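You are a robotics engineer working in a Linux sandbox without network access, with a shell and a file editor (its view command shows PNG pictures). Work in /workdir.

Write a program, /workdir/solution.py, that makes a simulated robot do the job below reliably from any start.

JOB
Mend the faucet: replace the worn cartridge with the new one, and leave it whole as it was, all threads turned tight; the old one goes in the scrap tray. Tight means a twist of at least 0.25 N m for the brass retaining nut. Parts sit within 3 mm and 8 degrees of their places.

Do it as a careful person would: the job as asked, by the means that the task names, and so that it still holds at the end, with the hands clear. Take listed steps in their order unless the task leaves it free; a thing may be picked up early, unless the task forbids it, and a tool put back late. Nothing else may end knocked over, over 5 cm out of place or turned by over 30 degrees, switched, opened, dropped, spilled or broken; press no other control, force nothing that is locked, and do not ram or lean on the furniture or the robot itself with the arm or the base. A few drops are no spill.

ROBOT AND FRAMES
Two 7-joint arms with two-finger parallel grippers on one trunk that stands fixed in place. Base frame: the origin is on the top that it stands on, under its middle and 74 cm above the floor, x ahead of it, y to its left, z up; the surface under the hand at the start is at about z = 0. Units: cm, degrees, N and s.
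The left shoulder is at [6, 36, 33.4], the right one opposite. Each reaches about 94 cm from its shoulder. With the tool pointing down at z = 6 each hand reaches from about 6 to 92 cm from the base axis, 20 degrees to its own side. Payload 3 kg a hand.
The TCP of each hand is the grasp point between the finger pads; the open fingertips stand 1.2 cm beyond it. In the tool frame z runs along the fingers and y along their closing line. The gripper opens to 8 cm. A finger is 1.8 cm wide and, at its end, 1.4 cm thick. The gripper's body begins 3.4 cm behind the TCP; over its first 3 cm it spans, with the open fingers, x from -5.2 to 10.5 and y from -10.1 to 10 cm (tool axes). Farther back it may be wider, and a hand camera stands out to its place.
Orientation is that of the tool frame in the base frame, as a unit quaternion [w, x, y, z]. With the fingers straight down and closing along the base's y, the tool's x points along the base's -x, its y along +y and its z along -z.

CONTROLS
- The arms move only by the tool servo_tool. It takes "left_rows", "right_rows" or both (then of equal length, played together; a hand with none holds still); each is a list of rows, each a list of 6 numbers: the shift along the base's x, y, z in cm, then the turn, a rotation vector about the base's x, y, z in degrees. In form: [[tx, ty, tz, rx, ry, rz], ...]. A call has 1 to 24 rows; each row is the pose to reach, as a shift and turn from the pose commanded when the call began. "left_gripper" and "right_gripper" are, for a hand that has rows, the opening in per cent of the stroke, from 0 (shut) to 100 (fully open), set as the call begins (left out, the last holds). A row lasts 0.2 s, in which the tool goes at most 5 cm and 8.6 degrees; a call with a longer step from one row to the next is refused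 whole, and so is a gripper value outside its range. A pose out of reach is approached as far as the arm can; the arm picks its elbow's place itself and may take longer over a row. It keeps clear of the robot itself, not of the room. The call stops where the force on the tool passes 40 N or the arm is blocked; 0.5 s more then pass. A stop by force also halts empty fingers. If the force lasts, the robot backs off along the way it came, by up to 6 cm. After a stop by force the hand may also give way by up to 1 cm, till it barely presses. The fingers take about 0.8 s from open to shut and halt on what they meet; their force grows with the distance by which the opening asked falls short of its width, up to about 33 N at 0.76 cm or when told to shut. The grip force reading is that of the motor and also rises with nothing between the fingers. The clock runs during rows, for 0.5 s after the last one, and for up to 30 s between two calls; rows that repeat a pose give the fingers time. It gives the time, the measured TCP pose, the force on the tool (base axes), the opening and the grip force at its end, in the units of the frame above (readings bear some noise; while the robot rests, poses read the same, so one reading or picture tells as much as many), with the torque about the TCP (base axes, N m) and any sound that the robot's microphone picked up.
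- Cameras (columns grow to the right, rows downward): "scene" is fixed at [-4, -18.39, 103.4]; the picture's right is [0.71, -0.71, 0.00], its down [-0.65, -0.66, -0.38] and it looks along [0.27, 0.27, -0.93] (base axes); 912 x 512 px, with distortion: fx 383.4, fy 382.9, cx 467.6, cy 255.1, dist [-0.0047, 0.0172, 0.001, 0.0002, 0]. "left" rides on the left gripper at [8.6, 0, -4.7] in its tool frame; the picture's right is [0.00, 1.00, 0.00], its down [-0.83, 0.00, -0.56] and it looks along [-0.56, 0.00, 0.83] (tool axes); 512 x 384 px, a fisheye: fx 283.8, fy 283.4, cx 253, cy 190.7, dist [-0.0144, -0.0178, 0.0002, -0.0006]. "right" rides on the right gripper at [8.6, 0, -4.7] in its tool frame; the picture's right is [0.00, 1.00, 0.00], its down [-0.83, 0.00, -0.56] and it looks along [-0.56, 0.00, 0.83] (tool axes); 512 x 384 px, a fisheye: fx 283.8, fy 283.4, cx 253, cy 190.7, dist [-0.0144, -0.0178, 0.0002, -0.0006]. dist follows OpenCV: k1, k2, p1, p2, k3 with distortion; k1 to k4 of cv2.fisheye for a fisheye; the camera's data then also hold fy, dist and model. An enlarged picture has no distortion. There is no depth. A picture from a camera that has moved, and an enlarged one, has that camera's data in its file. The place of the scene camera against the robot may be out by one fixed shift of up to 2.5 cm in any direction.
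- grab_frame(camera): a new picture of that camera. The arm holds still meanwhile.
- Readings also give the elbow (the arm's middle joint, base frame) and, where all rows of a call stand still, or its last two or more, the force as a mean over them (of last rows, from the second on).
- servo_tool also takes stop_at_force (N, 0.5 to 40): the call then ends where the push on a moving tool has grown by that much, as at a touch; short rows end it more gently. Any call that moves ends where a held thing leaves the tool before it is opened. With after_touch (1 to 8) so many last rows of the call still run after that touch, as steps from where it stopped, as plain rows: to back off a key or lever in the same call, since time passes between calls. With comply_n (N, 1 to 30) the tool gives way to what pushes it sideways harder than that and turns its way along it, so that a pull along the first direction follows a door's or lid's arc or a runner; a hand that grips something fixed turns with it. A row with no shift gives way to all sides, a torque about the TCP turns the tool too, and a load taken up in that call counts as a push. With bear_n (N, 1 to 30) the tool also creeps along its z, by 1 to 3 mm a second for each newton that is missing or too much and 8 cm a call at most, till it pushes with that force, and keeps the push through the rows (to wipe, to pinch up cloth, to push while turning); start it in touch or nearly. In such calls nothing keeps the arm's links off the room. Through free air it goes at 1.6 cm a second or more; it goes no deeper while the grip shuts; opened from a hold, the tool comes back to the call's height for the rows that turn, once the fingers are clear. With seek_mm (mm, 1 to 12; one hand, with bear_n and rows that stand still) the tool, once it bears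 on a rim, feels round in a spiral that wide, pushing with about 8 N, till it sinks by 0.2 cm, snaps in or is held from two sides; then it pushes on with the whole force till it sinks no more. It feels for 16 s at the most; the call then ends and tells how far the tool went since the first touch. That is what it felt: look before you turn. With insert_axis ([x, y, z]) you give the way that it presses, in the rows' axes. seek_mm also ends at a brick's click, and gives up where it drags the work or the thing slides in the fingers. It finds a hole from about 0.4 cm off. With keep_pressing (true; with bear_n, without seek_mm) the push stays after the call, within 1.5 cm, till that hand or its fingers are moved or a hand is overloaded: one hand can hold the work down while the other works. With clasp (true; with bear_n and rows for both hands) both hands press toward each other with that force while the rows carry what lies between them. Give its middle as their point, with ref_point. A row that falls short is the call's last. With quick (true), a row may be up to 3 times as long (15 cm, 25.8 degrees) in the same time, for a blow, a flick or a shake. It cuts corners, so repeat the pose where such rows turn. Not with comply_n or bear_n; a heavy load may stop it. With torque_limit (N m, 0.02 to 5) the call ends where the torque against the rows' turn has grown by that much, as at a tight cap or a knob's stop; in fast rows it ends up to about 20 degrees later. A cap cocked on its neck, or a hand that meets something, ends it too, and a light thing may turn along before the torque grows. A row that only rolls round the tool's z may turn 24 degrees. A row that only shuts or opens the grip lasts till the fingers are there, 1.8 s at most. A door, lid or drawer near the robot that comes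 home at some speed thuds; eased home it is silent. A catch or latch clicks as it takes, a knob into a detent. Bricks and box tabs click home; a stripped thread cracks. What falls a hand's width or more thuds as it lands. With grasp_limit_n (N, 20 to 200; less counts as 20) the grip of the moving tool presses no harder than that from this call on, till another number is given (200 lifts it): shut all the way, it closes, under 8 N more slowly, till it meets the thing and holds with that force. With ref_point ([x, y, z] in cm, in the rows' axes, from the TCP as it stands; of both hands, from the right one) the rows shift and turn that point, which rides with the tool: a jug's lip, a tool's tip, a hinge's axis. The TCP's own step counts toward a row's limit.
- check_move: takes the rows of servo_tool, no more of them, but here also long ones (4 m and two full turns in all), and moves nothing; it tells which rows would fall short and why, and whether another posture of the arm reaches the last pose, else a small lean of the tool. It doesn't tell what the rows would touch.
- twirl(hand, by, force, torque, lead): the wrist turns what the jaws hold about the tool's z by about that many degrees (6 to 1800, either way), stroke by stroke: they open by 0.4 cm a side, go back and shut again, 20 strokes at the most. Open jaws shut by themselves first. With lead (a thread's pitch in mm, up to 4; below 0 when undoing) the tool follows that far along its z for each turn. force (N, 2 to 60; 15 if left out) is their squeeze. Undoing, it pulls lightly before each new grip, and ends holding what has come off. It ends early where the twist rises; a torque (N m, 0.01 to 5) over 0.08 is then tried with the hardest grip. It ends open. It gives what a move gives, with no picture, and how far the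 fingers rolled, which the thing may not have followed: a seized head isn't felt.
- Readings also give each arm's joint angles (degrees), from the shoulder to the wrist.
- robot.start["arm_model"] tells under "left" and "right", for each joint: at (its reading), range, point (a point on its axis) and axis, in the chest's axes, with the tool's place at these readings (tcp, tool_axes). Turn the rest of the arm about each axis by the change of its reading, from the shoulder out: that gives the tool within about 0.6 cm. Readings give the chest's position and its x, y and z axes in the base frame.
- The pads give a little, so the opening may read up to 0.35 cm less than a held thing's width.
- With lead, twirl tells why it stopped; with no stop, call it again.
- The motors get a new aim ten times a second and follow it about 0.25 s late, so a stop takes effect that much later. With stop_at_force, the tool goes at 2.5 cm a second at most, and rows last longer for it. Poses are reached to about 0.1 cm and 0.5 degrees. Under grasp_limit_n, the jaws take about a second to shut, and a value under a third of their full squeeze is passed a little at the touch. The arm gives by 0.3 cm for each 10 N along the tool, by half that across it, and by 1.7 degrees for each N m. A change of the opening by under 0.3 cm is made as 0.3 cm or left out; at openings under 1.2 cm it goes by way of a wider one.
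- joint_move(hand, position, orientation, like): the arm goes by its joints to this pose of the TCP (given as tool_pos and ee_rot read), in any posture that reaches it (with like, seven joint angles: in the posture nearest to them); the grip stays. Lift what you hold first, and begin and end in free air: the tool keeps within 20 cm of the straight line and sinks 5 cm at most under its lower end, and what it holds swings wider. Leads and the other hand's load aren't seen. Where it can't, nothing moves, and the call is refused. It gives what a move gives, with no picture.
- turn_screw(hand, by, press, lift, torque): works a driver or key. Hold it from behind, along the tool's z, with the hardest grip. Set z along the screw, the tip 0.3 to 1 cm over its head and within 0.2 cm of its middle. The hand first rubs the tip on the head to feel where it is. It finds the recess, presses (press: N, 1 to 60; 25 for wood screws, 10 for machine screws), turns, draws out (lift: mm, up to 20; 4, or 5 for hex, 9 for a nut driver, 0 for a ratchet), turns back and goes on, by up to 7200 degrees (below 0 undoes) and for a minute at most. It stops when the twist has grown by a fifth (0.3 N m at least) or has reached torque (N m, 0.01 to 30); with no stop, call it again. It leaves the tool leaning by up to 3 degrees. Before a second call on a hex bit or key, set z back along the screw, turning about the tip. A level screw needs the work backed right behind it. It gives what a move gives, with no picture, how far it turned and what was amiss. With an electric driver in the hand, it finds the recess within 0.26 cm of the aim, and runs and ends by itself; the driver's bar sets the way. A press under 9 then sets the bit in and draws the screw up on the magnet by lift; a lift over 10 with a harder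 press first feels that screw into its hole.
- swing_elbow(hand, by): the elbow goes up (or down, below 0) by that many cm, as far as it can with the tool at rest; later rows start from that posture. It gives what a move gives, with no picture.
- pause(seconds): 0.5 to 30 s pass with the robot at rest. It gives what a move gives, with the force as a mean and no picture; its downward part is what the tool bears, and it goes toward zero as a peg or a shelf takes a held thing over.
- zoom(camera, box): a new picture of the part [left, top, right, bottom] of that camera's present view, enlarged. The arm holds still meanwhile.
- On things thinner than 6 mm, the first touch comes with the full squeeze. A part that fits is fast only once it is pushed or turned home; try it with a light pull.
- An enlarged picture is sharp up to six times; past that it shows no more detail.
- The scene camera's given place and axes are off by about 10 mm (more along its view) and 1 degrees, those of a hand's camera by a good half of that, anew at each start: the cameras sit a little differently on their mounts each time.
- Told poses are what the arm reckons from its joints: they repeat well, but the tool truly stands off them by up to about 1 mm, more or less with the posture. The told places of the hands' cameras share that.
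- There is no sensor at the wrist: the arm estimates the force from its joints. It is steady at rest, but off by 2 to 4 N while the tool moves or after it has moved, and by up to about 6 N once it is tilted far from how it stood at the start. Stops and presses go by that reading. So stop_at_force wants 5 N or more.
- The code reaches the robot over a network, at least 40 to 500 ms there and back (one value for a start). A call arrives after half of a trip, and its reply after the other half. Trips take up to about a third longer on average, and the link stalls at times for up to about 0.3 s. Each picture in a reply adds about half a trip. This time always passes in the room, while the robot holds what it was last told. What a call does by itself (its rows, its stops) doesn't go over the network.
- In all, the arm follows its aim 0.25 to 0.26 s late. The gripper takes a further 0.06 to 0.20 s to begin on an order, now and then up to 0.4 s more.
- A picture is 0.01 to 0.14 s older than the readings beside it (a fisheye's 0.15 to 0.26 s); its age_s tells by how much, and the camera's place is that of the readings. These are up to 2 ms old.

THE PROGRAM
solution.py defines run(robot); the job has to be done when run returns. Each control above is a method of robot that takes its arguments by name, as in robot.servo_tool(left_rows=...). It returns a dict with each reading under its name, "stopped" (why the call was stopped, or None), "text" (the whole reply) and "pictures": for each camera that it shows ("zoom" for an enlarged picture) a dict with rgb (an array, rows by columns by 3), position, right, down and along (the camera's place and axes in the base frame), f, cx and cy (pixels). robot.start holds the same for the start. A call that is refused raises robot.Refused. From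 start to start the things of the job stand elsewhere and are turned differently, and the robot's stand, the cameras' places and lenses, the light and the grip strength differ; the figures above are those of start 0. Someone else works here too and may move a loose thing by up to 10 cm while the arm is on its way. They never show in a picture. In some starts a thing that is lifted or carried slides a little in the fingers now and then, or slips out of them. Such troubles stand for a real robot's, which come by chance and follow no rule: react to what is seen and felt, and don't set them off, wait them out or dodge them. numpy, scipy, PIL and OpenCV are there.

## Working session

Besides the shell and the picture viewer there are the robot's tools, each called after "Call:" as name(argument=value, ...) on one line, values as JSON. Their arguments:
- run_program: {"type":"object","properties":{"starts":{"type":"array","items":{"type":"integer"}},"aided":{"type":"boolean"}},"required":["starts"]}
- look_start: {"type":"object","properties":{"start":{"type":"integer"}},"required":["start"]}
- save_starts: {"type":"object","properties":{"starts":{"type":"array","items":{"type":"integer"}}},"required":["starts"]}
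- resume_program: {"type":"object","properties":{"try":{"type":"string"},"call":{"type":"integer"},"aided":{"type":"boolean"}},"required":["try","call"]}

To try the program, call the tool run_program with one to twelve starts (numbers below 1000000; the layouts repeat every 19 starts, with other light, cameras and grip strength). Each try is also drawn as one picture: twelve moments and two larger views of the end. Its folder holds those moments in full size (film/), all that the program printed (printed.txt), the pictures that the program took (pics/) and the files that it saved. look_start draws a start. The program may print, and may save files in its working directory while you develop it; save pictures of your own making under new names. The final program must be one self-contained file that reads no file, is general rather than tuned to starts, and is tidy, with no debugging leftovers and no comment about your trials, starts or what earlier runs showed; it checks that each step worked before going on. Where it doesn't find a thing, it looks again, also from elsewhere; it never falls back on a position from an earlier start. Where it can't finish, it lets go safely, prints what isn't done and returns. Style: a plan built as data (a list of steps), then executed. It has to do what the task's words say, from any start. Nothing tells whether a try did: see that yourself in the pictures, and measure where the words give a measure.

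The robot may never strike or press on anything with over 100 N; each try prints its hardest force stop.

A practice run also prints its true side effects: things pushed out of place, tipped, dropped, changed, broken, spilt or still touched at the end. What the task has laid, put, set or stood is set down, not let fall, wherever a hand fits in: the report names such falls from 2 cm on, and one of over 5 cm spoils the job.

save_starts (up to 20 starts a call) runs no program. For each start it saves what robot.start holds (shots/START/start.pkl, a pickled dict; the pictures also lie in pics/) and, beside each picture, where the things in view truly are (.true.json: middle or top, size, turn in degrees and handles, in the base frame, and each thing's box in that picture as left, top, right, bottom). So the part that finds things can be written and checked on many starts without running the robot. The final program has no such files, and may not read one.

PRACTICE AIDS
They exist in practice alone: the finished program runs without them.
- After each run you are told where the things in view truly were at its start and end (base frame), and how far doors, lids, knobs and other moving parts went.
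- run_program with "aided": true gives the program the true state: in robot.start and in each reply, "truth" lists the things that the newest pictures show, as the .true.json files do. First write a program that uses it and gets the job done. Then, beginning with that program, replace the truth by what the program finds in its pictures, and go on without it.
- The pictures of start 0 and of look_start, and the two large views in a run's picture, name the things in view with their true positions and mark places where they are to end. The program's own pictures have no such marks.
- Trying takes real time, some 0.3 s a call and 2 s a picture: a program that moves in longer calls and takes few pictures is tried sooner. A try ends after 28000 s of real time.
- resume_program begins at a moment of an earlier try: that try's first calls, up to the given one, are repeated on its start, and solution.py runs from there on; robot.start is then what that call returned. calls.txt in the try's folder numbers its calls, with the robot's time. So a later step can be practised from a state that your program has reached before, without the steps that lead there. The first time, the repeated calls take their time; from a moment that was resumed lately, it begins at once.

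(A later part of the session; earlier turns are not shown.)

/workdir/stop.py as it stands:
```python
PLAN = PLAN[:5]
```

```bash
cd /workdir && ls && wc -l src/*.py && cat build.sh && cat debug.py && cat resume.py
```

```text
an1.py
an2.py
an3.py
build.sh
col.py
debug.py
dev.py
e.py
kin.py
meas.py
meas2.py
pics
resume.py
runs
sheet.py
shots
show.py
solution.py
src
start0
stop.py
t1.py
v
xlib.py
   14 src/a_head.py
  211 src/b_geom.py
  195 src/c_vision.py
  118 src/d_things.py
  178 src/e_arm.py
   91 src/f_routes.py
  180 src/g_eyes.py
  116 src/h_grasps.py
  290 src/i_job.py
 1393 total
#!/bin/sh
# build.sh [d [extra.py]] : d adds the debug suffix
cd /workdir; cat src/[a-z]_*.py > solution.py
if [ "$1" = d ]; then cat debug.py >> solution.py; [ -n "$2" ] && cat "$2" >> solution.py; fi
python3 -c "import solution"; wc -l solution.py


# ======== development only
import time as _time, pickle as _pickle, os as _os
np.set_printoptions(precision=2, suppress=True, linewidth=170)
_T0 = _time.time(); _N = [0]; _TRUTH = {}; _CALLS = [0]
_NAMES = {"lever": "faucet lever", "dome": "trim dome", "nut": "brass retaining nut", "ring": "pressure ring",
          "new cartridge": "cartridge", "tray": "scrap tray"}
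def _p(pose): return f"{pose.p} y{pose.yaw:.1f} l{pose.lean:.1f}" if pose is not None else "None"
def _t(pose): return f"{pose.p} y{Pose(R=turn(*-tilt_between(-UP, pose.R[:, 2])) @ pose.R @ DOWN).yaw:.0f} l{180 - pose.lean:.0f}"
def _log(*a): print(f"[{_CALLS[0]} {_time.time() - _T0:.0f}s]", *a, flush=True)
def _draw(view, solid, others, im, col):
    P, _ = outline(solid, view, max(.1, 5 / view.scale(solid.pose.p)), [*others, *view.fingers])
    for u in view.project(P):
        if view.shows(u, 0): cv2.circle(im, (int(u[0] * 8), int(u[1] * 8)), 6, col, -1, cv2.LINE_AA, 3)
_judge = Eyes.judge
def _judge2(self, views, name, guesses, doubt, reach, axes=None):
    m = _judge(self, views, name, guesses, doubt, reach, axes); _N[0] += 1
    t = _TRUTH.get(_NAMES.get(name, name)); extra = ""
    if t and m.pose is not None and "centre" in t:
        sh = KINDS[name].shape; extra = f"err {m.pose((sh.low + sh.high) / 2) - t['centre']} yaw {wrap(m.pose.yaw - t['yaw'] - 90):.0f}"
    _log(f"  j{_N[0]:03d} {name}: {_p(m.pose)} sup {m.support:.2f}", extra)
    ims = []
    for v in views[:4]:
        im = v.rgb[:, :, ::-1].copy()
        pose = m.pose or (guesses[0] if guesses else None)
        if pose: _draw(v, Solid(KINDS[name].shape, pose), self.room.solids(name), im, (0, 255, 255) if m.pose else (0, 0, 255))
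        cv2.putText(im, f"{_N[0]} {name} {m.support:.2f}", (4, 20), 0, .7, (0, 255, 0), 2)
        ims.append(cv2.copyMakeBorder(im, 0, 512 - im.shape[0], 0, 512 - im.shape[1], 0))
    cv2.imwrite(f"j{_N[0]:03d}.jpg", np.hstack(ims))
    pp = lambda p: None if p is None else (p.p, p.R)
    _pickle.dump(dict(name=name, pose=pp(m.pose), support=m.support, doubt=doubt, reach=reach, axes=axes, truth=t, guesses=[pp(g) for g in guesses],
        room={k: pp(p) for k, p in self.room.poses.items()}, width=self.pilot.arm.width, tool=pp(self.pilot.arm.pose), held=self.pilot.arm.held,
        grasp=pp(self.pilot.arm.grasp), views=[({**v.picture, "rgb": cv2.imencode(".jpg", v.rgb, [1, 96])[1]}, pp(v.told.inverse() * v.pose), v.grey, [pp(f.pose) for f in v.fingers]) for v in views]), open(f"j{_N[0]:03d}.pkl", "wb"))
    return m
Eyes.judge = _judge2
_transfer = Planner.transfer
def _transfer2(self, name, goals, *a):
    c = _CALLS[0]; t = _transfer(self, name, goals, *a)
    _log(f" plan {name} ({_CALLS[0] - c} calls):", t and f"{t.arm.side} w{t.grip.width} pick {_t(t.pick)} -> {_t(t.place)}")
    return t
Planner.transfer = _transfer2
_cal = Eyes.calibrate
def _cal2(self):
    r = _cal(self); a = self.pilot.arm; _log(" mount", a.mount.p, turn_of(a.mount.R), "views", len(r), "lens", a.lens.p, "grey", a.grey); return r
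Eyes.calibrate = _cal2
_carry = carry_out
def carry_out(job, step):
    _log("STEP", PLAN_ALL.index(step), step.text); pp = lambda p: (p.p.tolist(), p.R.tolist())
    if _STATE and not job.room.poses:
        job.room.poses = {k: Pose(*v) for k, v in _STATE["room"].items()}; job.pilot.arm = job.pilot.arms[_STATE["arm"]]
        for a, (m, l, g) in zip(job.pilot.arms, _STATE["arms"]): a.mount = Pose(*m); a.lens = Pose(*l); a.lenses = [a.lens] * 20; a.grey = vec(*g)
    _pickle.dump(dict(calls=_CALLS[0], room={k: pp(v) for k, v in job.room.poses.items()}, arm=job.pilot.arms.index(job.arm), head=list(map(float, job.robot.start["pictures"]["scene"]["position"])),
        arms=[(pp(a.mount), pp(a.lens), list(map(float, a.grey))) for a in job.pilot.arms]), open(f"state{PLAN_ALL.index(step)}.pkl", "wb"))
    return _carry(job, step)
PLAN_ALL = list(PLAN); _STATE = None
class _Robot:
    def __init__(s, r): s._r = r; s.start = r.start; s.Refused = r.Refused
    def __getattr__(s, k):
        def call(**a):
            r = getattr(s._r, k)(**a); _CALLS[0] += 1
            for t in r.get("truth") or []: _TRUTH[t["name"]] = t
            h = a.get("hand") or ("left" if "left_rows" in a else "right")
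            if k == "check_move":
                if "every row" not in r["text"]: _log("    check:", r["text"][:170].replace("\n", " | "))
            elif k not in ("zoom", "grab_frame") and (r.get("stopped") or r.get("heard") or k != "servo_tool" or "bear_n" in a or a.get(h + "_gripper") == 0 or "out of reach" in r["text"]):
                more = [l for l in r["text"].split("\n") if l and not l.startswith(("left_", "right_", "chest", "time", "head", "stopped", "heard", "truth", "left joints", "right joints"))]
                _log(f"   {k} {h} p={r[h + '_tool_pos']} F={r[h + '_ft_force']} Tz={r[h + '_wrist_torque'][2]} w={r[h + '_width']}", (r.get("stopped") or "")[:110], r.get("heard") or "", str(more)[:260] if more else "")
            return r
        return call
_run = run
def run(robot):
    for t in robot.start.get("truth") or []: _TRUTH[t["name"]] = t
    r = _Robot(robot)
    if _STATE:
        r.start = dict(robot.start); pics = {"scene": {"position": _STATE["head"]}}
        for h in ("left", "right"): reply = r.grab_frame(camera=h); pics[h] = reply["pictures"][h]
        r.start = {**reply, "pictures": pics}; _CALLS[0] += _STATE["calls"]
    _run(r); _log("end")
import sys,glob,pickle,os
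# resume.py RUN STEP [LAST_STEP] [extra.py]
d=glob.glob(f'/workdir/runs/{sys.argv[1]}*')[0]; st=pickle.load(open(f'{d}/state{sys.argv[2]}.pkl','rb'))
last=int(sys.argv[3])+1 if len(sys.argv)>3 else 99
open('/workdir/stop.py','w').write(f'_STATE = {st!r}\nPLAN = PLAN[{sys.argv[2]}:{last}]\n'+(open(sys.argv[4]).read() if len(sys.argv)>4 else ''))
os.system('/workdir/build.sh d stop.py'); print('try',os.path.basename(d),'call',st['calls'])
```

```bash
cd /workdir && cat src/a_head.py src/b_geom.py src/c_vision.py src/d_things.py
```

```text
"""Replace the faucet's worn cartridge.

The parts are known by their shapes. The hand cameras are calibrated on the dots of the lever, every part is
found and measured in their pictures before it is gripped and again in the fingers, and every move is
checked against a model of the room and by the robot's own reach test.
"""
from collections import namedtuple
from functools import lru_cache
from itertools import islice, product

import cv2
import numpy as np
from scipy.optimize import least_squares
from scipy.spatial.transform import Rotation


# ---------------------------------------------------------------- poses and shapes (cm, degrees)

UP = np.array([0.0, 0.0, 1.0])


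def vec(*values):
    return np.array(values, float)


def unit(v):
    return v / np.maximum(np.linalg.norm(v, axis=-1, keepdims=True), 1e-9)


def turn(rx=0.0, ry=0.0, rz=0.0):
    return Rotation.from_rotvec([rx, ry, rz], degrees=True).as_matrix()


def turn_of(matrix):
    return Rotation.from_matrix(matrix).as_rotvec(degrees=True)


def bearing(v):
    return float(np.degrees(np.arctan2(v[1], v[0])))


def wrap(angle, period=360.0):
    return (angle + period / 2) % period - period / 2


class Pose:
    """A rigid placement: the place p and the matrix R of the axes."""

    def __init__(self, p=(0, 0, 0), R=None):
        self.p = np.array(p, float)
        self.R = np.eye(3) if R is None else np.array(R, float)

    def __mul__(self, other):
        return Pose(self(other.p), self.R @ other.R)

    def __call__(self, points):
        return np.asarray(points, float) @ self.R.T + self.p

    def local(self, points):
        return (np.asarray(points, float) - self.p) @ self.R

    def inverse(self):
        return Pose(-self.p @ self.R, self.R.T)

    def moved(self, shift):
        return Pose(self.p + shift, self.R)

    @property
    def yaw(self):
        return bearing(self.R[:, 0])

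    @property
    def lean(self):
        return float(np.degrees(np.arccos(np.clip(self.R[2, 2], -1, 1))))


def spread(a, b, pitch):
    """Points at about the given pitch on the line from a to b, and the line's direction at each."""
    count = max(1, int(np.linalg.norm(b - a) / pitch))
    share = (np.arange(count)[:, None] + 0.5) / count
    return a + share * (b - a), np.tile(unit(b - a), (count, 1))


def joined(pairs):
    return tuple(np.concatenate(column) for column in zip(*pairs))


class Lathe:
    """A body turned about the z axis of its frame, round or with flat sides.

    The section is the polygon of its (radius, z) corners, given anticlockwise.
    """

    def __init__(self, *section, sides=0, frame=None):
        self.corners = np.array(section, float)
        self.runs = np.roll(self.corners, -1, axis=0) - self.corners
        self.outward = unit(self.runs)[:, ::-1] * [1, -1]
        self.surface = 2 * self.corners[:, 0] + self.runs[:, 0] > 0
        self.sides, self.frame = sides, frame or Pose()

    def gap(self, points):
        """About how far the points lie outside of it (below 0: inside)."""
        q = self.frame.local(points)
        r, z = np.hypot(q[..., 0], q[..., 1]), q[..., 2]
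        if self.sides:
            half = np.pi / self.sides
            r = r * np.cos(np.arctan2(q[..., 1], q[..., 0]) % (2 * half) - half) / np.cos(half)
        nearest, inside = np.full(r.shape, np.inf), np.zeros(r.shape, bool)
        for (r0, z0), (dr, dz) in zip(self.corners[self.surface], self.runs[self.surface]):
            share = np.clip(((r - r0) * dr + (z - z0) * dz) / (dr * dr + dz * dz), 0, 1)
            nearest = np.minimum(nearest, (r - r0 - share * dr) ** 2 + (z - z0 - share * dz) ** 2)
            if dz:
                inside ^= ((z0 > z) != (z0 + dz > z)) & (r < r0 + (z - z0) * dr / dz)
        return np.where(inside, -1, 1) * np.sqrt(nearest)

    def rim(self, radius, z, pitch):
        a = np.linspace(0, 2 * np.pi, self.sides or max(8, int(2 * np.pi * radius / pitch)), endpoint=False)
        points = np.c_[radius * np.cos(a), radius * np.sin(a), np.full(len(a), z)]
        if self.sides:
            return joined(spread(c, d, pitch) for c, d in zip(points, np.roll(points, -1, axis=0)))
        return points, np.c_[-np.sin(a), np.cos(a), 0 * a]

    def edges(self, eye, pitch):
        """Points and directions of its sharp rims and of its outline as seen from the eye."""
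        eye, found = self.frame.local(eye), []
        away = np.hypot(eye[0], eye[1])
        for i, ((r, z), (dr, dz)) in enumerate(zip(self.corners, self.runs)):
            if r:
                points, along = self.rim(r, z, pitch)
                sight = np.c_[points[:, :2] @ eye[:2] / r - r, eye[2] - points[:, 2]]
                before, after = self.outward[i - 1], self.outward[i]
                keep = (before @ after < 0.6) | ((sight @ before > 0) != (sight @ after > 0))
                found.append((points[keep], along[keep]))
            level = r + dr * (eye[2] - z) / dz if self.surface[i] and dz > 0 else np.inf
            for side in (-1, 1) if abs(level) < away else ():
                a = np.arctan2(eye[1], eye[0]) + side * np.arccos(level / away)
                if self.sides:
                    a = np.round(a * self.sides / (2 * np.pi)) * 2 * np.pi / self.sides
                out = vec(np.cos(a), np.sin(a), 0)
                found.append(spread(r * out + z * UP, (r + dr) * out + (z + dz) * UP, pitch))
        points, along = joined(found)
        return self.frame(points), along @ self.frame.R.T

    def skin(self, pitch):
        """Points all over its surface."""
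        rims = [self.rim(max(r, 0.01), z, pitch)[0] for corner, run in zip(self.corners[self.surface], self.runs[self.surface])
                for r, z in np.linspace(corner, corner + run, 2 + int(np.linalg.norm(run) / pitch))[:-1]]
        return self.frame(np.concatenate(rims))


def tube(z0, z1, radius, bore=0.0, **more):
    return Lathe((bore, z0), (radius, z0), (radius, z1), (bore, z1), **more)


def rod(a, b, radius):
    across = np.cross(UP, unit(b - a))
    tip = np.degrees(np.arccos(unit(b - a)[2]))
    return tube(0, np.linalg.norm(b - a), radius, frame=Pose(a, turn(*unit(across) * tip)))


class Box:
    """A block between two corners, in a frame of its own."""

    def __init__(self, low, high, frame=None):
        low, high = vec(*low), vec(*high)
        self.half = abs(high - low) / 2
        self.frame = (frame or Pose()) * Pose((low + high) / 2)

    def gap(self, points):
        d = abs(self.frame.local(points)) - self.half
        return np.linalg.norm(np.maximum(d, 0), axis=-1) + np.minimum(d.max(axis=-1), 0)

    def edges(self, eye, pitch):
        found = []
        for axis, s, t in product(range(3), (-1, 1), (-1, 1)):
            ends = [self.frame(np.roll([e, s, t], axis) * self.half) for e in (-1, 1)]
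            found.append(spread(*ends, pitch))
        return joined(found)

    def skin(self, pitch):
        grid = np.array(list(product(*(np.linspace(-h, h, 2 + int(2 * h / pitch)) for h in self.half))))
        return self.frame(grid[np.isclose(abs(grid), self.half).any(axis=1)])


class Shape:
    """Pieces that make up one rigid thing; its skin is a cloud of points on them."""

    def __init__(self, *pieces, pitch=0.6):
        self.pieces = pieces
        self.skin = np.concatenate([piece.skin(pitch) for piece in pieces])
        self.low, self.high = self.skin.min(axis=0), self.skin.max(axis=0)


Solid = namedtuple("Solid", "shape pose")


def gap_to(solids, points, limit=5.0):
    """The distance of each point from the nearest of the solids, up to the limit."""
    gaps = np.full(np.shape(points)[:-1], float(limit))
    for shape, pose in solids:
        q = pose.local(points)
        near = ((q > shape.low - limit) & (q < shape.high + limit)).all(axis=-1)
        if near.any():
            gaps[near] = np.min([gaps[near]] + [piece.gap(q[near]) for piece in shape.pieces], axis=0)
    return gaps


def in_sight(points, eye, solids):
    """Which of the points none of the solids hides from the eye."""
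    centre, seen = points.mean(axis=0), np.ones(len(points), bool)
    radius = np.linalg.norm(points - centre, axis=1).max() + 1
    steps = np.r_[np.arange(0.06, 0.7, 0.08), np.arange(0.7, 6, 0.25), np.arange(6, np.linalg.norm(eye - centre), 0.8)]
    core = centre + unit(eye - centre) * steps[:, None]
    for solid in solids:
        near = steps[gap_to([solid], core, radius) < radius]
        if len(near) and seen.any():
            rays = points[seen, None] + unit(eye - points[seen])[:, None] * near[:, None]
            seen[seen] = (gap_to([solid], rays, 0.05) > -0.015).all(axis=1)
    return seen


def grid(span, step):
    """The points of a square grid about the origin, as rows of x, y and 0."""
    line = np.arange(-round(span / step), round(span / step) + 1) * step
    return np.stack([*np.meshgrid(line, line), np.zeros((len(line), len(line)))], axis=-1).reshape(-1, 3)


# ---------------------------------------------------------------- pictures

def camera_of(picture):
    return Pose(picture["position"], np.c_[picture["right"], picture["down"], picture["along"]])


class View:
    """A picture with its camera; mount is the camera's true pose in the frame of its told one."""

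    def __init__(self, picture, mount=None, grey=(0, 0), fingers=()):
        self.picture, self.told = picture, camera_of(picture)
        self.pose = self.told * (mount or Pose())
        self.rgb = np.asarray(picture["rgb"])
        self.size = vec(self.rgb.shape[1], self.rgb.shape[0])
        self.f = vec(picture["f"], picture.get("fy", picture["f"]))
        self.centre = vec(picture["cx"], picture["cy"])
        self.fisheye = picture.get("model") == "fisheye"
        self.dist = picture.get("dist")
        self.grey, self.fingers = vec(*grey), list(fingers)
        self.tones, self.grains = {}, {}

    def bend(self, angle):
        return angle * np.polyval([*self.dist[::-1], 1], angle * angle)

    def project(self, points):
        c = self.pose.local(points)
        if self.fisheye:
            off = np.maximum(np.hypot(c[..., 0], c[..., 1]), 1e-9)
            scale = self.bend(np.minimum(np.arctan2(off, c[..., 2]), 1.5)) / off
        else:
            scale = 1 / np.maximum(c[..., 2], 1e-3)
        return c[..., :2] * scale[..., None] * self.f + self.centre

    def cast(self, pixels, z):
        """The points at height z that the pixels show."""
        d = (np.asarray(pixels, float) - self.centre) / self.f
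        if self.fisheye:
            off = np.maximum(np.linalg.norm(d, axis=-1, keepdims=True), 1e-9)
            angles = np.linspace(0, 1.4, 141)
            d = d * np.tan(np.interp(off, self.bend(angles), angles)) / off
        rays = np.concatenate([d, np.ones_like(d[..., :1])], axis=-1) @ self.pose.R.T
        return self.pose.p + rays * (z - self.pose.p[2]) / np.minimum(rays[..., 2:], -0.05)

    def shows(self, pixels, margin=4):
        off = abs(pixels - (self.size - 1) / 2)
        inside = (off[..., 0] < self.size[0] / 2 - margin) & (off[..., 1] < self.size[1] / 2 - margin)
        return inside & (np.hypot(off[..., 0], off[..., 1]) < 280) if self.fisheye else inside

    def scale(self, point):
        """Pixels per cm at that point."""
        c = self.pose.local(point)
        return self.f[0] / max(np.linalg.norm(c) if self.fisheye else c[2], 1.0)

    def tone(self, blur):
        """The smoothed picture on a logarithmic scale, on which shade leaves the contrasts as they are."""
        if blur not in self.tones:
            self.tones[blur] = np.log(cv2.GaussianBlur(self.rgb.astype(np.float32), (0, 0), blur) + 25)
        return self.tones[blur]

    def chroma(self):
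        tone = self.tone(1.0)
        return tone[..., ::2] - tone[..., 1:2] - self.grey

    def tinted(self, colour):
        """Where the picture has that colour."""
        chroma = self.chroma()
        share = chroma @ unit(vec(*colour))
        return (share > 0.4 * np.hypot(*colour)) & (share > 0.87 * np.linalg.norm(chroma, axis=-1))

    def grain(self, blur):
        """The edges at that coarseness: strength up to 1, with their direction as the doubled angle."""
        if blur not in self.grains:
            down, across = np.gradient(self.tone(blur) * blur, axis=(0, 1))
            doubled = np.stack([(across ** 2 - down ** 2).sum(axis=-1), 2 * (across * down).sum(axis=-1)], axis=-1)
            self.grains[blur] = doubled / (np.linalg.norm(doubled, axis=-1, keepdims=True) + 0.035 ** 2)
        return self.grains[blur]


def sample(image, pixels):
    """The image's values at the pixels, which come as rows by columns by 2."""
    return cv2.remap(image, pixels.astype(np.float32), None, cv2.INTER_LINEAR, borderMode=cv2.BORDER_REPLICATE)


def outline(solid, view, pitch, others=()):
    """The edges of the solid that the view's camera sees: points and directions in the base frame."""
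    shape, pose = solid
    points, along = joined(piece.edges(pose.local(view.pose.p), pitch) for piece in shape.pieces)
    seen = in_sight(pose(points), view.pose.p, [solid, *others])
    return pose(points[seen]), along[seen] @ pose.R.T


def edge_normals(view, points, along):
    pixels = view.project(points)
    tangent = unit(view.project(points + 0.02 * along) - pixels)
    return pixels, np.stack([-tangent[..., 1], tangent[..., 0]], axis=-1)


def find_edges(view, pixels, normals, reach):
    """How far along its normal the picture's edge lies from each pixel, and how clear it is, up to 1."""
    offsets = np.arange(-np.ceil(reach) - 2, np.ceil(reach) + 3)
    tangents = normals[:, ::-1] * [1, -1]
    line = pixels[:, None] + offsets[:, None] * normals[:, None]
    lines = [sample(view.tone(1.0), line + side * tangents[:, None]) for side in (-3, -1.5, 0, 1.5, 3)]
    profile = sum(lines) / len(lines)
    slope = np.linalg.norm(profile[:, 2:] - profile[:, :-2], axis=-1) / 2
    aslant = np.linalg.norm(lines[3] - lines[1], axis=-1)[:, 2:-2] / 3
    left, mid, right = slope[:, :-2], slope[:, 1:-1], slope[:, 2:]
    clear = np.where((mid >= left) & (mid > right), np.maximum(mid - aslant, 0), 0)
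    merit = np.minimum(clear, 0.04 + 0.2 * clear) * np.exp(-0.5 * (offsets[2:-2] / reach) ** 2)
    best = np.argmax(merit, axis=1)[:, None]
    left, mid, right, clear = (np.take_along_axis(a, best, 1)[:, 0] for a in (left, mid, right, clear))
    nudge = np.clip(0.5 * (left - right) / np.minimum(left - 2 * mid + right, -1e-9), -0.5, 0.5)
    return offsets[2:-2][best[:, 0]] + nudge, np.clip((clear - 0.005) / 0.02, 0, 1)


def rate(views, solid, shifts, step, others=()):
    """How well the edges in the views agree with those of the solid, at each of the shifts."""
    total, counted, due = np.zeros(len(shifts)), np.zeros(len(shifts)), 0
    for view in views:
        points, along = outline(solid, view, 2.5 * step, others)
        if len(points):
            normals = edge_normals(view, points, along)[1]
            doubled = np.c_[normals[:, 0] ** 2 - normals[:, 1] ** 2, 2 * normals[:, 0] * normals[:, 1]]
            pixels = view.project(points + shifts[:, None])
            blur = max(1.0, np.round(0.4 * step * view.scale(points[0])))
            shown = view.shows(pixels)
            total += (np.einsum("spk,pk->sp", sample(view.grain(blur), pixels), doubled) * shown).sum(axis=1)
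            counted += shown.sum(axis=1)
            due = max(due, 0.8 * len(points))
    return total / np.maximum(counted, max(due, 1))


def search(views, shape, bundles, step, others=(), keep=4):
    """The likeliest poses of the shape; each bundle is a pose with the shifts from it that are to be tried."""
    found = []
    for pose, shifts in bundles:
        ratings = rate(views, Solid(shape, pose), shifts, step, others)
        found.append((ratings.max(), pose.moved(shifts[ratings.argmax()])))
    return [pose for _, pose in sorted(found, key=lambda item: -item[0])[:keep]]


Match = namedtuple("Match", "pose support")


def fit(views, solid, doubt, others=(), reach=0.3, axes=None):
    """Lay the solid's edges onto those in the views; support is the share of them that the views bear out.

    Doubt is how far its pose may be off: in cm along and in degrees about each of the axes.
    """
    shape, guess = solid
    axes = np.eye(3) if axes is None else axes
    pivot = guess((shape.low + shape.high) / 2 * [0, 0, 1])
    pitch = np.linalg.norm(shape.high - shape.low) / 50

    def motion(change):
        rotation = turn(*(axes @ change[3:]))
        return Pose(pivot + axes @ change[:3] - rotation @ pivot, rotation)

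    change, support = np.zeros(6), 0.0
    nudges = [motion(row) for row in np.eye(6) * 0.01]
    for window in reach * np.array([1, 0.7, 0.5, 0.35, 0.25, 0.18, 0.15]):
        slopes, misses, weights, backing = [], [], [], []
        for view in views:
            points, along = outline(Solid(shape, motion(change) * guess), view, pitch, [*others, *view.fingers])
            shown = view.shows(view.project(points))
            if shown.any():
                points, scale = points[shown], view.scale(pivot)
                pixels, normals = edge_normals(view, points, along[shown])
                width = max(2.5, window * scale)
                miss, clear = find_edges(view, pixels, normals, width)
                slopes.append(np.stack([((view.project(nudge(points)) - pixels) * normals).sum(axis=1)
                                        for nudge in nudges], axis=1) / (0.01 * scale))
                misses.append(miss / scale)
                weights.append(clear / (1 + (2.5 * miss / width) ** 2) / np.hypot(0.04, 2 / scale) ** 2)
                backing.append(clear * (abs(miss) < max(1.5, 0.2 * reach * scale)))
        if sum(map(len, misses)) < 12:
            return Match(guess, 0.0)
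        slopes, misses, weights, backing = map(np.concatenate, (slopes, misses, weights, backing))
        prior = np.diag(1 / np.square(doubt))
        change += np.linalg.solve(slopes.T * weights @ slopes + prior, slopes.T @ (weights * misses) - prior @ change)
        support = backing.sum() / (len(backing) + 5)
    return Match(motion(change) * guess, support)


def colour_share(views, solid, colour, others=()):
    """The share of the solid's first piece that has that colour, as far as the views show it."""
    hits = []
    for view in views:
        points = solid.pose(solid.shape.pieces[0].skin(0.5))
        pixels = view.project(points[in_sight(points, view.pose.p, [solid, *others, *view.fingers])])
        columns, rows = np.round(pixels[view.shows(pixels)]).astype(int).T
        hits.extend(view.tinted(colour)[rows, columns])
    return np.mean(hits) if hits else 0.0


# ---------------------------------------------------------------- the things
# A part's frame has its origin in the middle of its underside and, once it is seated, the faucet's axes.

RED, BLUE, GREEN = (0.83, -0.11), (-0.29, 0.31), (-0.59, -0.53)
BRASS, BROWN, WOOD = (0.24, -0.55), (0.26, -0.3), (0.18, -0.33)

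LEVER = Shape(Lathe((0, 0), (1.9, 0), (1.9, 1.85), (1.82, 2.08), (1.6, 2.2), (0, 2.2)),
              Box((-8.4, -0.62, 1.3), (-1.7, 0.62, 2.15)),
              *(tube(2.1, 2.21, 0.275, frame=Pose((0, y, 0))) for y in (-0.6, 0.6)))
DOME = Shape(Lathe((2.75, 0), (3.0, 0), (3.0, 2.17), (2.85, 2.55), (2.5, 2.9), (2.0, 3.1), (1.33, 3.1), (1.33, 2.8),
                   (2.0, 2.8), (2.75, 2.2)))
NUT = Shape(Lathe((2.3, 0), (2.63, 0), (2.63, 2.5), (1.3, 2.5), (1.3, 2.1), (2.3, 2.1), sides=12))
RING = Shape(tube(0, 1.0, 1.82, 1.22))
TAB = Box((-2.15, -0.25, 1.75), (-1.6, 0.25, 2.3))
CARTRIDGE = Shape(tube(0, 2.6, 1.76), tube(2.6, 4.7, 1.16), Box((-0.5, -0.5, 4.7), (0.5, 0.5, 6.8)), TAB)
BLOCK = Box((-4.75, -7.5, 0), (4.75, 7.5, 2))
FAUCET = Shape(BLOCK, tube(2, 2.4, 3.4), tube(2.4, 8.3, 2.5), rod(vec(0, 0, 6.5), vec(8.1, -20.1, 10.7), 1.1),
               Box((-1, -9.5, 0), (1, 9.5, 0.4)))
BARREL = Shape(tube(8.3, 10.9, 2.25, 1.82), Box((-2.23, -0.35, 10.2), (-1.8, 0.35, 10.9)))
TRAY_FLOOR = Box((-5, -6, 0), (5, 6, 0.4))
TRAY = Shape(TRAY_FLOOR, *(Box((5 * s, -6, 0), (4.7 * s, 6, 3)) for s in (-1, 1)),
             *(Box((-5, 6 * s, 0), (5, 5.7 * s, 3)) for s in (-1, 1)))
PAGE = Pose((-9.65, 0, 0), turn(ry=30))
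LEAFLET = Shape(Box((0, -21, 0), (0.02, 21, 30.6), PAGE), pitch=3)
ROUND_LEAFLET = Shape(Box((-0.7, -22, -1), (5, 22, 31.5), PAGE), Box((0, -22, 0), (10.5, 22, 18)), pitch=9)
DOTS_HEIGHT, DOTS_APART, DOT_AREA = 16.1, 1.2, 0.24
THREAD_PITCH_MM = 1.5

UPRIGHT, ON_SIDE, UPSIDE_DOWN = turn(), turn(rx=90), turn(rx=180)

# z: the TCP's height on the upright part; middle: where to hold it otherwise; flats: the turns that the
# fingers may have about it, if it isn't round there.
Grip = namedtuple("Grip", "z middle width flats")
STEM, NECK = Grip(6.0, 5.9, 1.0, (0, 90, 180, 270)), Grip(4.0, 3.7, 2.3, None)

# repeat: the turn after which it looks the same (0: round); ways: how it can lie; seat: its height in the faucet;
# mouth: the height at which it meets the close fit; guide: the thing that it is lined up with.
Kind = namedtuple("Kind", "shape colour repeat ways seat mouth guide grips", defaults=(None,) * 4)
KINDS = {
    "lever": Kind(LEVER, None, 360, (UPRIGHT, UPSIDE_DOWN, ON_SIDE, ON_SIDE.T), 13.9, 15.3, "new cartridge",
                  [Grip(1.4, 0.9, 3.8, (180, 210, 150, 0, 30, 330))]),
    "dome": Kind(DOME, None, 0, (UPRIGHT, UPSIDE_DOWN, ON_SIDE), 10.4, 12.5, "nut", [Grip(1.8, 1.1, 6.05, None)]),
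    "nut": Kind(NUT, BRASS, 30, (UPRIGHT, UPSIDE_DOWN, ON_SIDE @ turn(rz=15)), 10.0, 11.2, "barrel",
                [Grip(2.2, 1.2, 5.15, range(15, 360, 30))]),
    "ring": Kind(RING, GREEN, 0, (UPRIGHT, ON_SIDE), 11.1, 13.2, "new cartridge", [Grip(1.42, 0.5, 3.6, None)]),
    "worn cartridge": Kind(CARTRIDGE, BROWN, 360, (UPRIGHT, turn(ry=90)), 8.5, 10.9, "barrel", [STEM, NECK]),
    "new cartridge": Kind(CARTRIDGE, BLUE, 360, (UPRIGHT, turn(ry=90)), 8.5, 10.9, "barrel", [STEM, NECK]),
    "faucet": Kind(FAUCET, WOOD, 360, (UPRIGHT,)),
    "barrel": Kind(BARREL, BRASS, 360, (UPRIGHT,)),
    "tray": Kind(TRAY, RED, 180, (UPRIGHT,)),
    "leaflet": Kind(LEAFLET, None, 360, (UPRIGHT,)),
}
STACK = ("worn cartridge", "ring", "nut", "dome", "lever")


def middle_of(shape):
    return (shape.low + shape.high) / 2 * UP


def resting(shape, R):
    """The shape turned by R, with its middle over the origin and its lowest point at height 0."""
    return Pose(-R @ middle_of(shape) * [1, 1, 0] - UP * (shape.skin @ R[2]).min(), R)


def rests(kind, way, step):
    """The poses of a thing that lies that way, turned in steps that move its ends by about the given one."""
    pose = resting(kind.shape, way)
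    period = kind.repeat if abs(way[2, 2]) > 0.5 else 360
    radius = np.linalg.norm(pose(kind.shape.skin)[:, :2], axis=1).max()
    count = max(1, int(np.ceil(np.radians(period) * radius / (3 * step))))
    return [Pose(R=turn(rz=period * k / count)) * pose for k in range(count)]


class Room:
    """What stands on the bench, as far as it is known, and the robot's own fixed parts."""

    def __init__(self, head):
        foot = Shape(tube(0, 7, 4.5), Box((-13, -2.8, 6.5), (7.4, 2.8, 9.2)), pitch=3)
        pole = Shape(rod(vec(0, 0, 9), vec(*head), 2.0), pitch=3)
        base = Shape(Box((-15, -9, 0), (7.2, 9, 2.5)), tube(0, 40, 7), pitch=3)
        walls = Shape(Box((66, -70, 0), (76, 62, 70)), Box((-20, 52, 0), (76, 62, 70)), pitch=50)
        self.fixed = [Solid(shape, Pose()) for shape in (foot, pole, walls)]
        self.fixed += [Solid(base, Pose((6, y, 0))) for y in (-36, 36)]
        self.poses = {}

    def solid(self, name):
        return Solid(ROUND_LEAFLET if name == "leaflet" else KINDS[name].shape, self.poses[name])

    def solids(self, *without):
        return self.fixed + [self.solid(name) for name in self.poses if name not in without]

    def middle(self, name):
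        return self.poses[name](middle_of(KINDS[name].shape))

    def clearance(self, points, *without):
        return gap_to(self.solids(*without), points, 2.5).min()

    def ground(self, places):
        """The height of what a part would lie on at each place."""
        heights = np.zeros(len(places))
        for name, slab in (("faucet", BLOCK), ("tray", TRAY_FLOOR)):
            if name in self.poses:
                over = slab.gap(self.poses[name].local(places) * [1, 1, 0] + 0.2 * UP) < 0
                heights[over] = 2 * slab.half[2]
        return heights

    def seat(self, name):
        return self.poses["faucet"].moved(KINDS[name].seat * UP)

    def on_faucet(self, name):
        offset = self.middle(name) - self.poses["faucet"].p
        return np.hypot(*offset[:2]) < 2.5 and offset[2] > 8

    def in_tray(self, name):
        points = self.poses["tray"].local(self.poses[name](KINDS[name].shape.skin))
        return (abs(points[:, :2]) < TRAY_FLOOR.half[:2] + 0.3).all() and points[:, 2].min() < 1.2
```

```bash
cd /workdir && cat src/e_arm.py src/f_routes.py
```

```text
# ---------------------------------------------------------------- the arms

DOWN = turn(ry=180)
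HIGH = 38.0
HAND = Shape(Box((-1.9, -10.1, -5.5), (1.9, 10.1, -3.5)), Box((-3.0, -10.3, -10.4), (3.0, 10.3, -5.5)),
             Box((7.6, -1.4, -7.8), (10.7, 1.4, -4.2)), Box((3, -0.6, -9.8), (8, 0.6, -6)),
             Box((-5.2, -1.8, -8.8), (-3, 1.8, -4.7)), pitch=1.0)
WRIST = Shape(tube(-28, -10.4, 5.2), tube(-15.5, -11.5, 9), pitch=2.5)
FOREARM = Shape(Lathe((0, -7.5), (5.3, -5.3), (7.5, 0), (7.5, 14), (0, 14)), pitch=2.5)


class Setback(Exception):
    """Something didn't go as it should; the step may be tried again."""


@lru_cache(maxsize=None)
def fingers(width):
    return Shape(*(box for s in (-1, 1) for box in (
        Box((-0.9, s * width / 2, -0.8), (0.9, s * (width / 2 + 1.4), 1.2)),
        Box((-1.1, s * (width / 2 + 0.8), -3.5), (1.1, s * (width / 2 + 2.6), -0.8)))))


def tilt_between(a, b):
    """The shortest turn from the direction a to the direction b, as a rotation vector."""
    return unit(np.cross(a, b)) * np.degrees(np.arccos(np.clip(a @ b, -1, 1)))


def dense(way, step, degrees=8.0):
    """The poses after the way's first one, on straight lines through its others, in steps no longer than given."""
    poses = []
    for a, b in zip(way, way[1:]):
        shift, swing = b.p - a.p, turn_of(b.R @ a.R.T)
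        count = max(1, int(np.ceil(max(np.linalg.norm(shift) / step, np.linalg.norm(swing) / degrees))))
        poses += [Pose(a.p + share * shift, turn(*(share * swing)) @ a.R) for share in np.arange(1, count + 1) / count]
    return poses


class Arm:
    """One arm with its gripper and camera. It keeps its pose, and the pose of what it holds in the tool frame."""

    def __init__(self, robot, side):
        self.robot, self.side = robot, side
        self.sign = 1 if side == "right" else -1
        self.shoulder = vec(6, -36 * self.sign, 33.4)
        self.rest = Pose((46, -38 * self.sign, HIGH + 2), turn(rz=45 * self.sign) @ DOWN)
        self.wide = View(robot.start["pictures"][side])
        self.mount, self.grey, self.lenses = Pose(), (0, 0), []
        self.held = self.grasp = self.gripped = self.exit = None
        self.read(robot.start)
        self.pose = self.measured
        self.place_lens(self.wide.told)

    def read(self, reply):
        self.reply = reply
        self.width = reply[self.side + "_width"]
        w, x, y, z = reply[self.side + "_ee_rot"]
        self.measured = Pose(reply[self.side + "_tool_pos"], Rotation.from_quat([x, y, z, w]).as_matrix())

    def place_lens(self, told):
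        """Average the camera's told place on the tool; from it, a picture tells the tool's pose without noise."""
        self.lenses.append(self.measured.inverse() * told)
        self.lens = Pose(np.mean([lens.p for lens in self.lenses], axis=0),
                         Rotation.from_matrix([lens.R for lens in self.lenses]).mean().as_matrix())

    def look(self, point=None, radius=None):
        """A picture; with a point, an enlarged one of what lies within the radius about it."""
        if point is None:
            picture = self.robot.grab_frame(camera=self.side)["pictures"][self.side]
        else:
            self.wide.pose = self.pose * self.lens * self.mount
            half = np.clip(radius * self.wide.scale(point), 43, 180)
            centre = np.clip(self.wide.project(point), half, self.wide.size - 1 - half)
            box = np.r_[centre - half, centre + half].tolist()
            picture = self.robot.zoom(camera=self.side, box=box)["pictures"]["zoom"]
        self.place_lens(camera_of(picture))
        self.pose = camera_of(picture) * self.lens.inverse()
        own = [Solid(fingers(round(self.width, 1)), self.pose), Solid(Shape(HAND.pieces[0], pitch=9), self.pose)]
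        return View(picture, self.mount, self.grey, own + ([self.load()] if self.held else []))

    def load(self):
        return Solid(KINDS[self.held].shape, self.pose * self.grasp)

    def holds(self):
        return self.held is not None and self.width > self.gripped - 0.5

    def wrist(self, pose):
        """Where the wrist's middle lies with the tool at that pose."""
        axis = pose.R[:, 2]
        flange = pose.p - 20.7 * axis
        out = flange - self.shoulder
        return flange - 8.8 * unit(out - axis * (out @ axis))

    def posture(self, pose, near=-44.0):
        """The pose as bearing and distance from the shoulder, height, turn of the last joint, and the tool's lean."""
        lean = tilt_between(-UP, pose.R[:, 2])
        heading = bearing(pose.p - self.shoulder)
        roll = self.sign * (heading - Pose(R=turn(*-lean) @ pose.R @ DOWN).yaw)
        return vec(heading, np.hypot(*(pose.p - self.shoulder)[:2]), pose.p[2], near + wrap(roll - near), *lean)

    def pose_of(self, posture):
        heading, distance, height, roll, *lean = posture
        place = self.shoulder * [1, 1, 0] + turn(rz=heading) @ vec(distance, 0, height)
        return Pose(place, turn(*lean) @ turn(rz=heading - self.sign * roll) @ DOWN)

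    def arc(self, a, b):
        """Poses from a to b that swing round the shoulder and keep the last joint within its range."""
        first, last = self.posture(a), self.posture(b)
        if np.linalg.norm(a.p[:2] - self.pose.p[:2]) < 1 and np.linalg.norm(turn_of(a.R @ self.pose.R.T)) < 5:
            first = self.posture(a, self.reply[self.side + "_joint angles"][6])
        count = 1 + int(np.max(abs(last - first) / [25, 99, 99, 75, 35, 35, 35]))
        return [self.pose_of(posture) for posture in np.linspace(first, last, count + 1)]

    def strain(self, pose):
        """How awkward the pose is for the arm: 0 if it is easy, infinite if it is plainly out of reach."""
        stretch, twist = np.linalg.norm(self.wrist(pose) - self.shoulder), abs(self.posture(pose)[3] + 44)
        if not 21.8 < stretch < 71 or twist > 158:
            return np.inf
        return 0.8 * max(0, 26 - stretch) + max(0, twist - 110) / 20

    def body(self, poses, width, load=None):
        """Points on the hand, the wrist and the load, which is a solid in the tool frame, at all of the poses."""
        cloud = [fingers(round(width, 1)).skin, HAND.skin, WRIST.skin] + ([load.pose(load.shape.skin)] if load else [])
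        cloud = np.concatenate(cloud)
        return np.concatenate([points for pose in poses for points in (pose(cloud), FOREARM.skin + self.wrist(pose))])

    def rows(self, poses):
        rows, swing = [], np.zeros(3)
        for pose in poses:
            short = turn_of(pose.R @ self.pose.R.T)
            long = short - 360 * unit(short)
            swing = short if np.linalg.norm(short - swing) <= np.linalg.norm(long - swing) else long
            rows.append(np.r_[pose.p - self.pose.p, swing].tolist())
        return {self.side + "_rows": rows}

    def reaches(self, way):
        try:
            return "every row is in reach" in self.robot.check_move(**self.rows(way))["text"]
        except self.robot.Refused:
            return False

    def order(self, control, **arguments):
        """Call one of the robot's controls and take the pose from its readings."""
        try:
            self.read(control(**arguments))
        except self.robot.Refused as refusal:
            raise Setback(f"the robot refused: {refusal}") from refusal
        self.pose = self.measured
        if self.held and not self.holds():
            raise Setback(f"the {self.held} slipped out of the fingers")
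        return self.reply

    def move(self, way, step=2.0, touch=None):
        """Follow the way. With touch (N), stop at a contact, and tell whether there was one."""
        poses = dense([self.pose, *way, way[-1]], step)
        guard = {"stop_at_force": touch} if touch else {}
        for first in range(0, len(poses), 22):
            rows = poses[first:first + 22]
            stopped = self.order(self.robot.servo_tool, **self.rows(rows), **guard)["stopped"]
            if stopped and touch:
                return True
            miss = self.measured.inverse() * rows[-1]
            if stopped or np.linalg.norm(miss.p) > 1.0 or np.linalg.norm(turn_of(miss.R)) > 4:
                raise Setback(f"the {self.side} arm fell short: {stopped or 'out of reach'}")
            self.pose = rows[-1]
        return False

    def open(self, width):
        """Set the opening; 0 shuts the fingers on what lies between them."""
        pose = self.pose
        self.order(self.robot.servo_tool, **self.rows([pose]), **{self.side + "_gripper": min(100.0, width * 12.5)})
        self.pose = pose

    def press(self, force, seek=None):
        """Push down with that force; with seek (mm), feel round for the hole first."""
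        options = {"seek_mm": seek, "insert_axis": [0, 0, -1]} if seek else {}
        return self.order(self.robot.servo_tool, **self.rows([self.pose] * 8), bear_n=force, **options)


# ---------------------------------------------------------------- ways through the room

WIDE, NARROW = 1.1, 0.25


class Pilot:
    """Leads one arm at a time through the room, while the other one rests at its side."""

    def __init__(self, robot, room):
        self.room = room
        self.arms = [Arm(robot, side) for side in ("right", "left")]

    def route(self, arm, start, goal, width, load=None):
        """The lowest way up, across and down that keeps clear of everything, or None."""
        lowest = max(start.p[2], goal.p[2])
        for detour in ([], [Pose((30, 0, 0), start.R)]):
            for height in (lowest, *np.arange(lowest + 3, HIGH, 4), max(lowest, HIGH)):
                stations = [pose.moved((height - pose.p[2]) * UP) for pose in (start, *detour, goal)]
                way = [pose for a, b in zip(stations, stations[1:]) for pose in arm.arc(a, b)] + [goal]
                if self.room.clearance(arm.body(dense(way, 1.5, 10), width, load)) > WIDE - 0.3:
                    return way
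        return None

    def shaft(self, arm, pose, width, name, grasp, leaving):
        """The pose in free air from which the hand goes straight in to that one, or None if there is no room.

        The fingers come open, and on one of the two ways (leaving, if so told) they bring the part along.
        """
        load = Solid(KINDS[name].shape, grasp)
        around = [Solid(load.shape, pose * grasp)]
        threaded = np.linalg.norm((pose * grasp).p[:2] - self.room.poses["faucet"].p[:2]) < 2.5
        for out in [UP] + ([] if threaded or pose.R[2, 2] < -0.97 else [-pose.R[:, 2]]):
            for rise in np.arange(0, 24, 1.0):
                here = pose.moved(rise * out)
                hand = arm.body([here], width)
                gap = self.room.clearance(hand, name)
                carried = self.room.clearance((here * grasp)(load.shape.skin), name)
                if gap < NARROW or hand[:, 2].min() < 0.12 or gap_to(around, hand).min() < 0.15:
                    break
                if carried < -0.4 and not threaded:
                    break
                if rise >= 4 and min(gap, carried, gap_to(around, hand).min()) > WIDE:
                    return here
        return None

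    def use(self, arm):
        if arm is not self.arm:
            self.withdraw()
            self.arm = arm

    def withdraw(self):
        if np.linalg.norm(self.arm.pose.p - self.arm.rest.p) > 1 and not self.travel(self.arm.rest):
            raise Setback(f"the {self.arm.side} arm finds no way back")

    def travel(self, goal):
        """Go to the goal if there is a way that the arm can follow; tell whether it went."""
        arm = self.arm
        load = Solid(KINDS[arm.held].shape, arm.grasp) if arm.held else None
        way = self.route(arm, arm.pose, goal, arm.width, load)
        if way is None or not arm.reaches(way):
            return False
        arm.move(way, 2.5 if arm.held else 4.0)
        return True

    def viewpoint(self, arm, point, distance, slant, yaw):
        """The upright tool pose whose camera sees the point from that distance and slant, on the side set by yaw."""
        R = turn(rz=yaw) @ DOWN
        eye = point + distance * turn(rz=yaw) @ turn(ry=-slant) @ UP
        return Pose(eye - R @ arm.lens.p, R)

    def face(self, point, distance, slant, name=None, unlike=()):
        """Bring a camera to see the point, from another side than the poses in unlike; tell whether one got there."""
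        choices = []
        for arm, further, yaw in product(self.arms, (0, 8, 16), range(0, 360, 30)):
            pose = self.viewpoint(arm, point, distance + further, slant, yaw)
            swing = abs(arm.posture(pose)[3] - arm.posture(arm.pose)[3])
            alike = sum(np.linalg.norm(turn_of(pose.R @ other.R.T)) < 80 for other in unlike)
            choices.append((arm.strain(pose) + swing / 120 + further / 3 + 3 * (arm is not self.arm) + 6 * alike, arm, pose))
        targets = point + grid(1.5, 1.5)
        targets = targets[gap_to(self.room.solids(name), targets) > 0.1]
        for cost, arm, pose in sorted(choices, key=lambda choice: choice[0]):
            if cost == np.inf or self.room.clearance(arm.body([pose], arm.width)) < WIDE:
                continue
            if not len(targets) or in_sight(targets, (pose * arm.lens).p, self.room.solids(name)).mean() > 0.75:
                self.use(arm)
                if self.travel(pose):
                    return True
        return False
```

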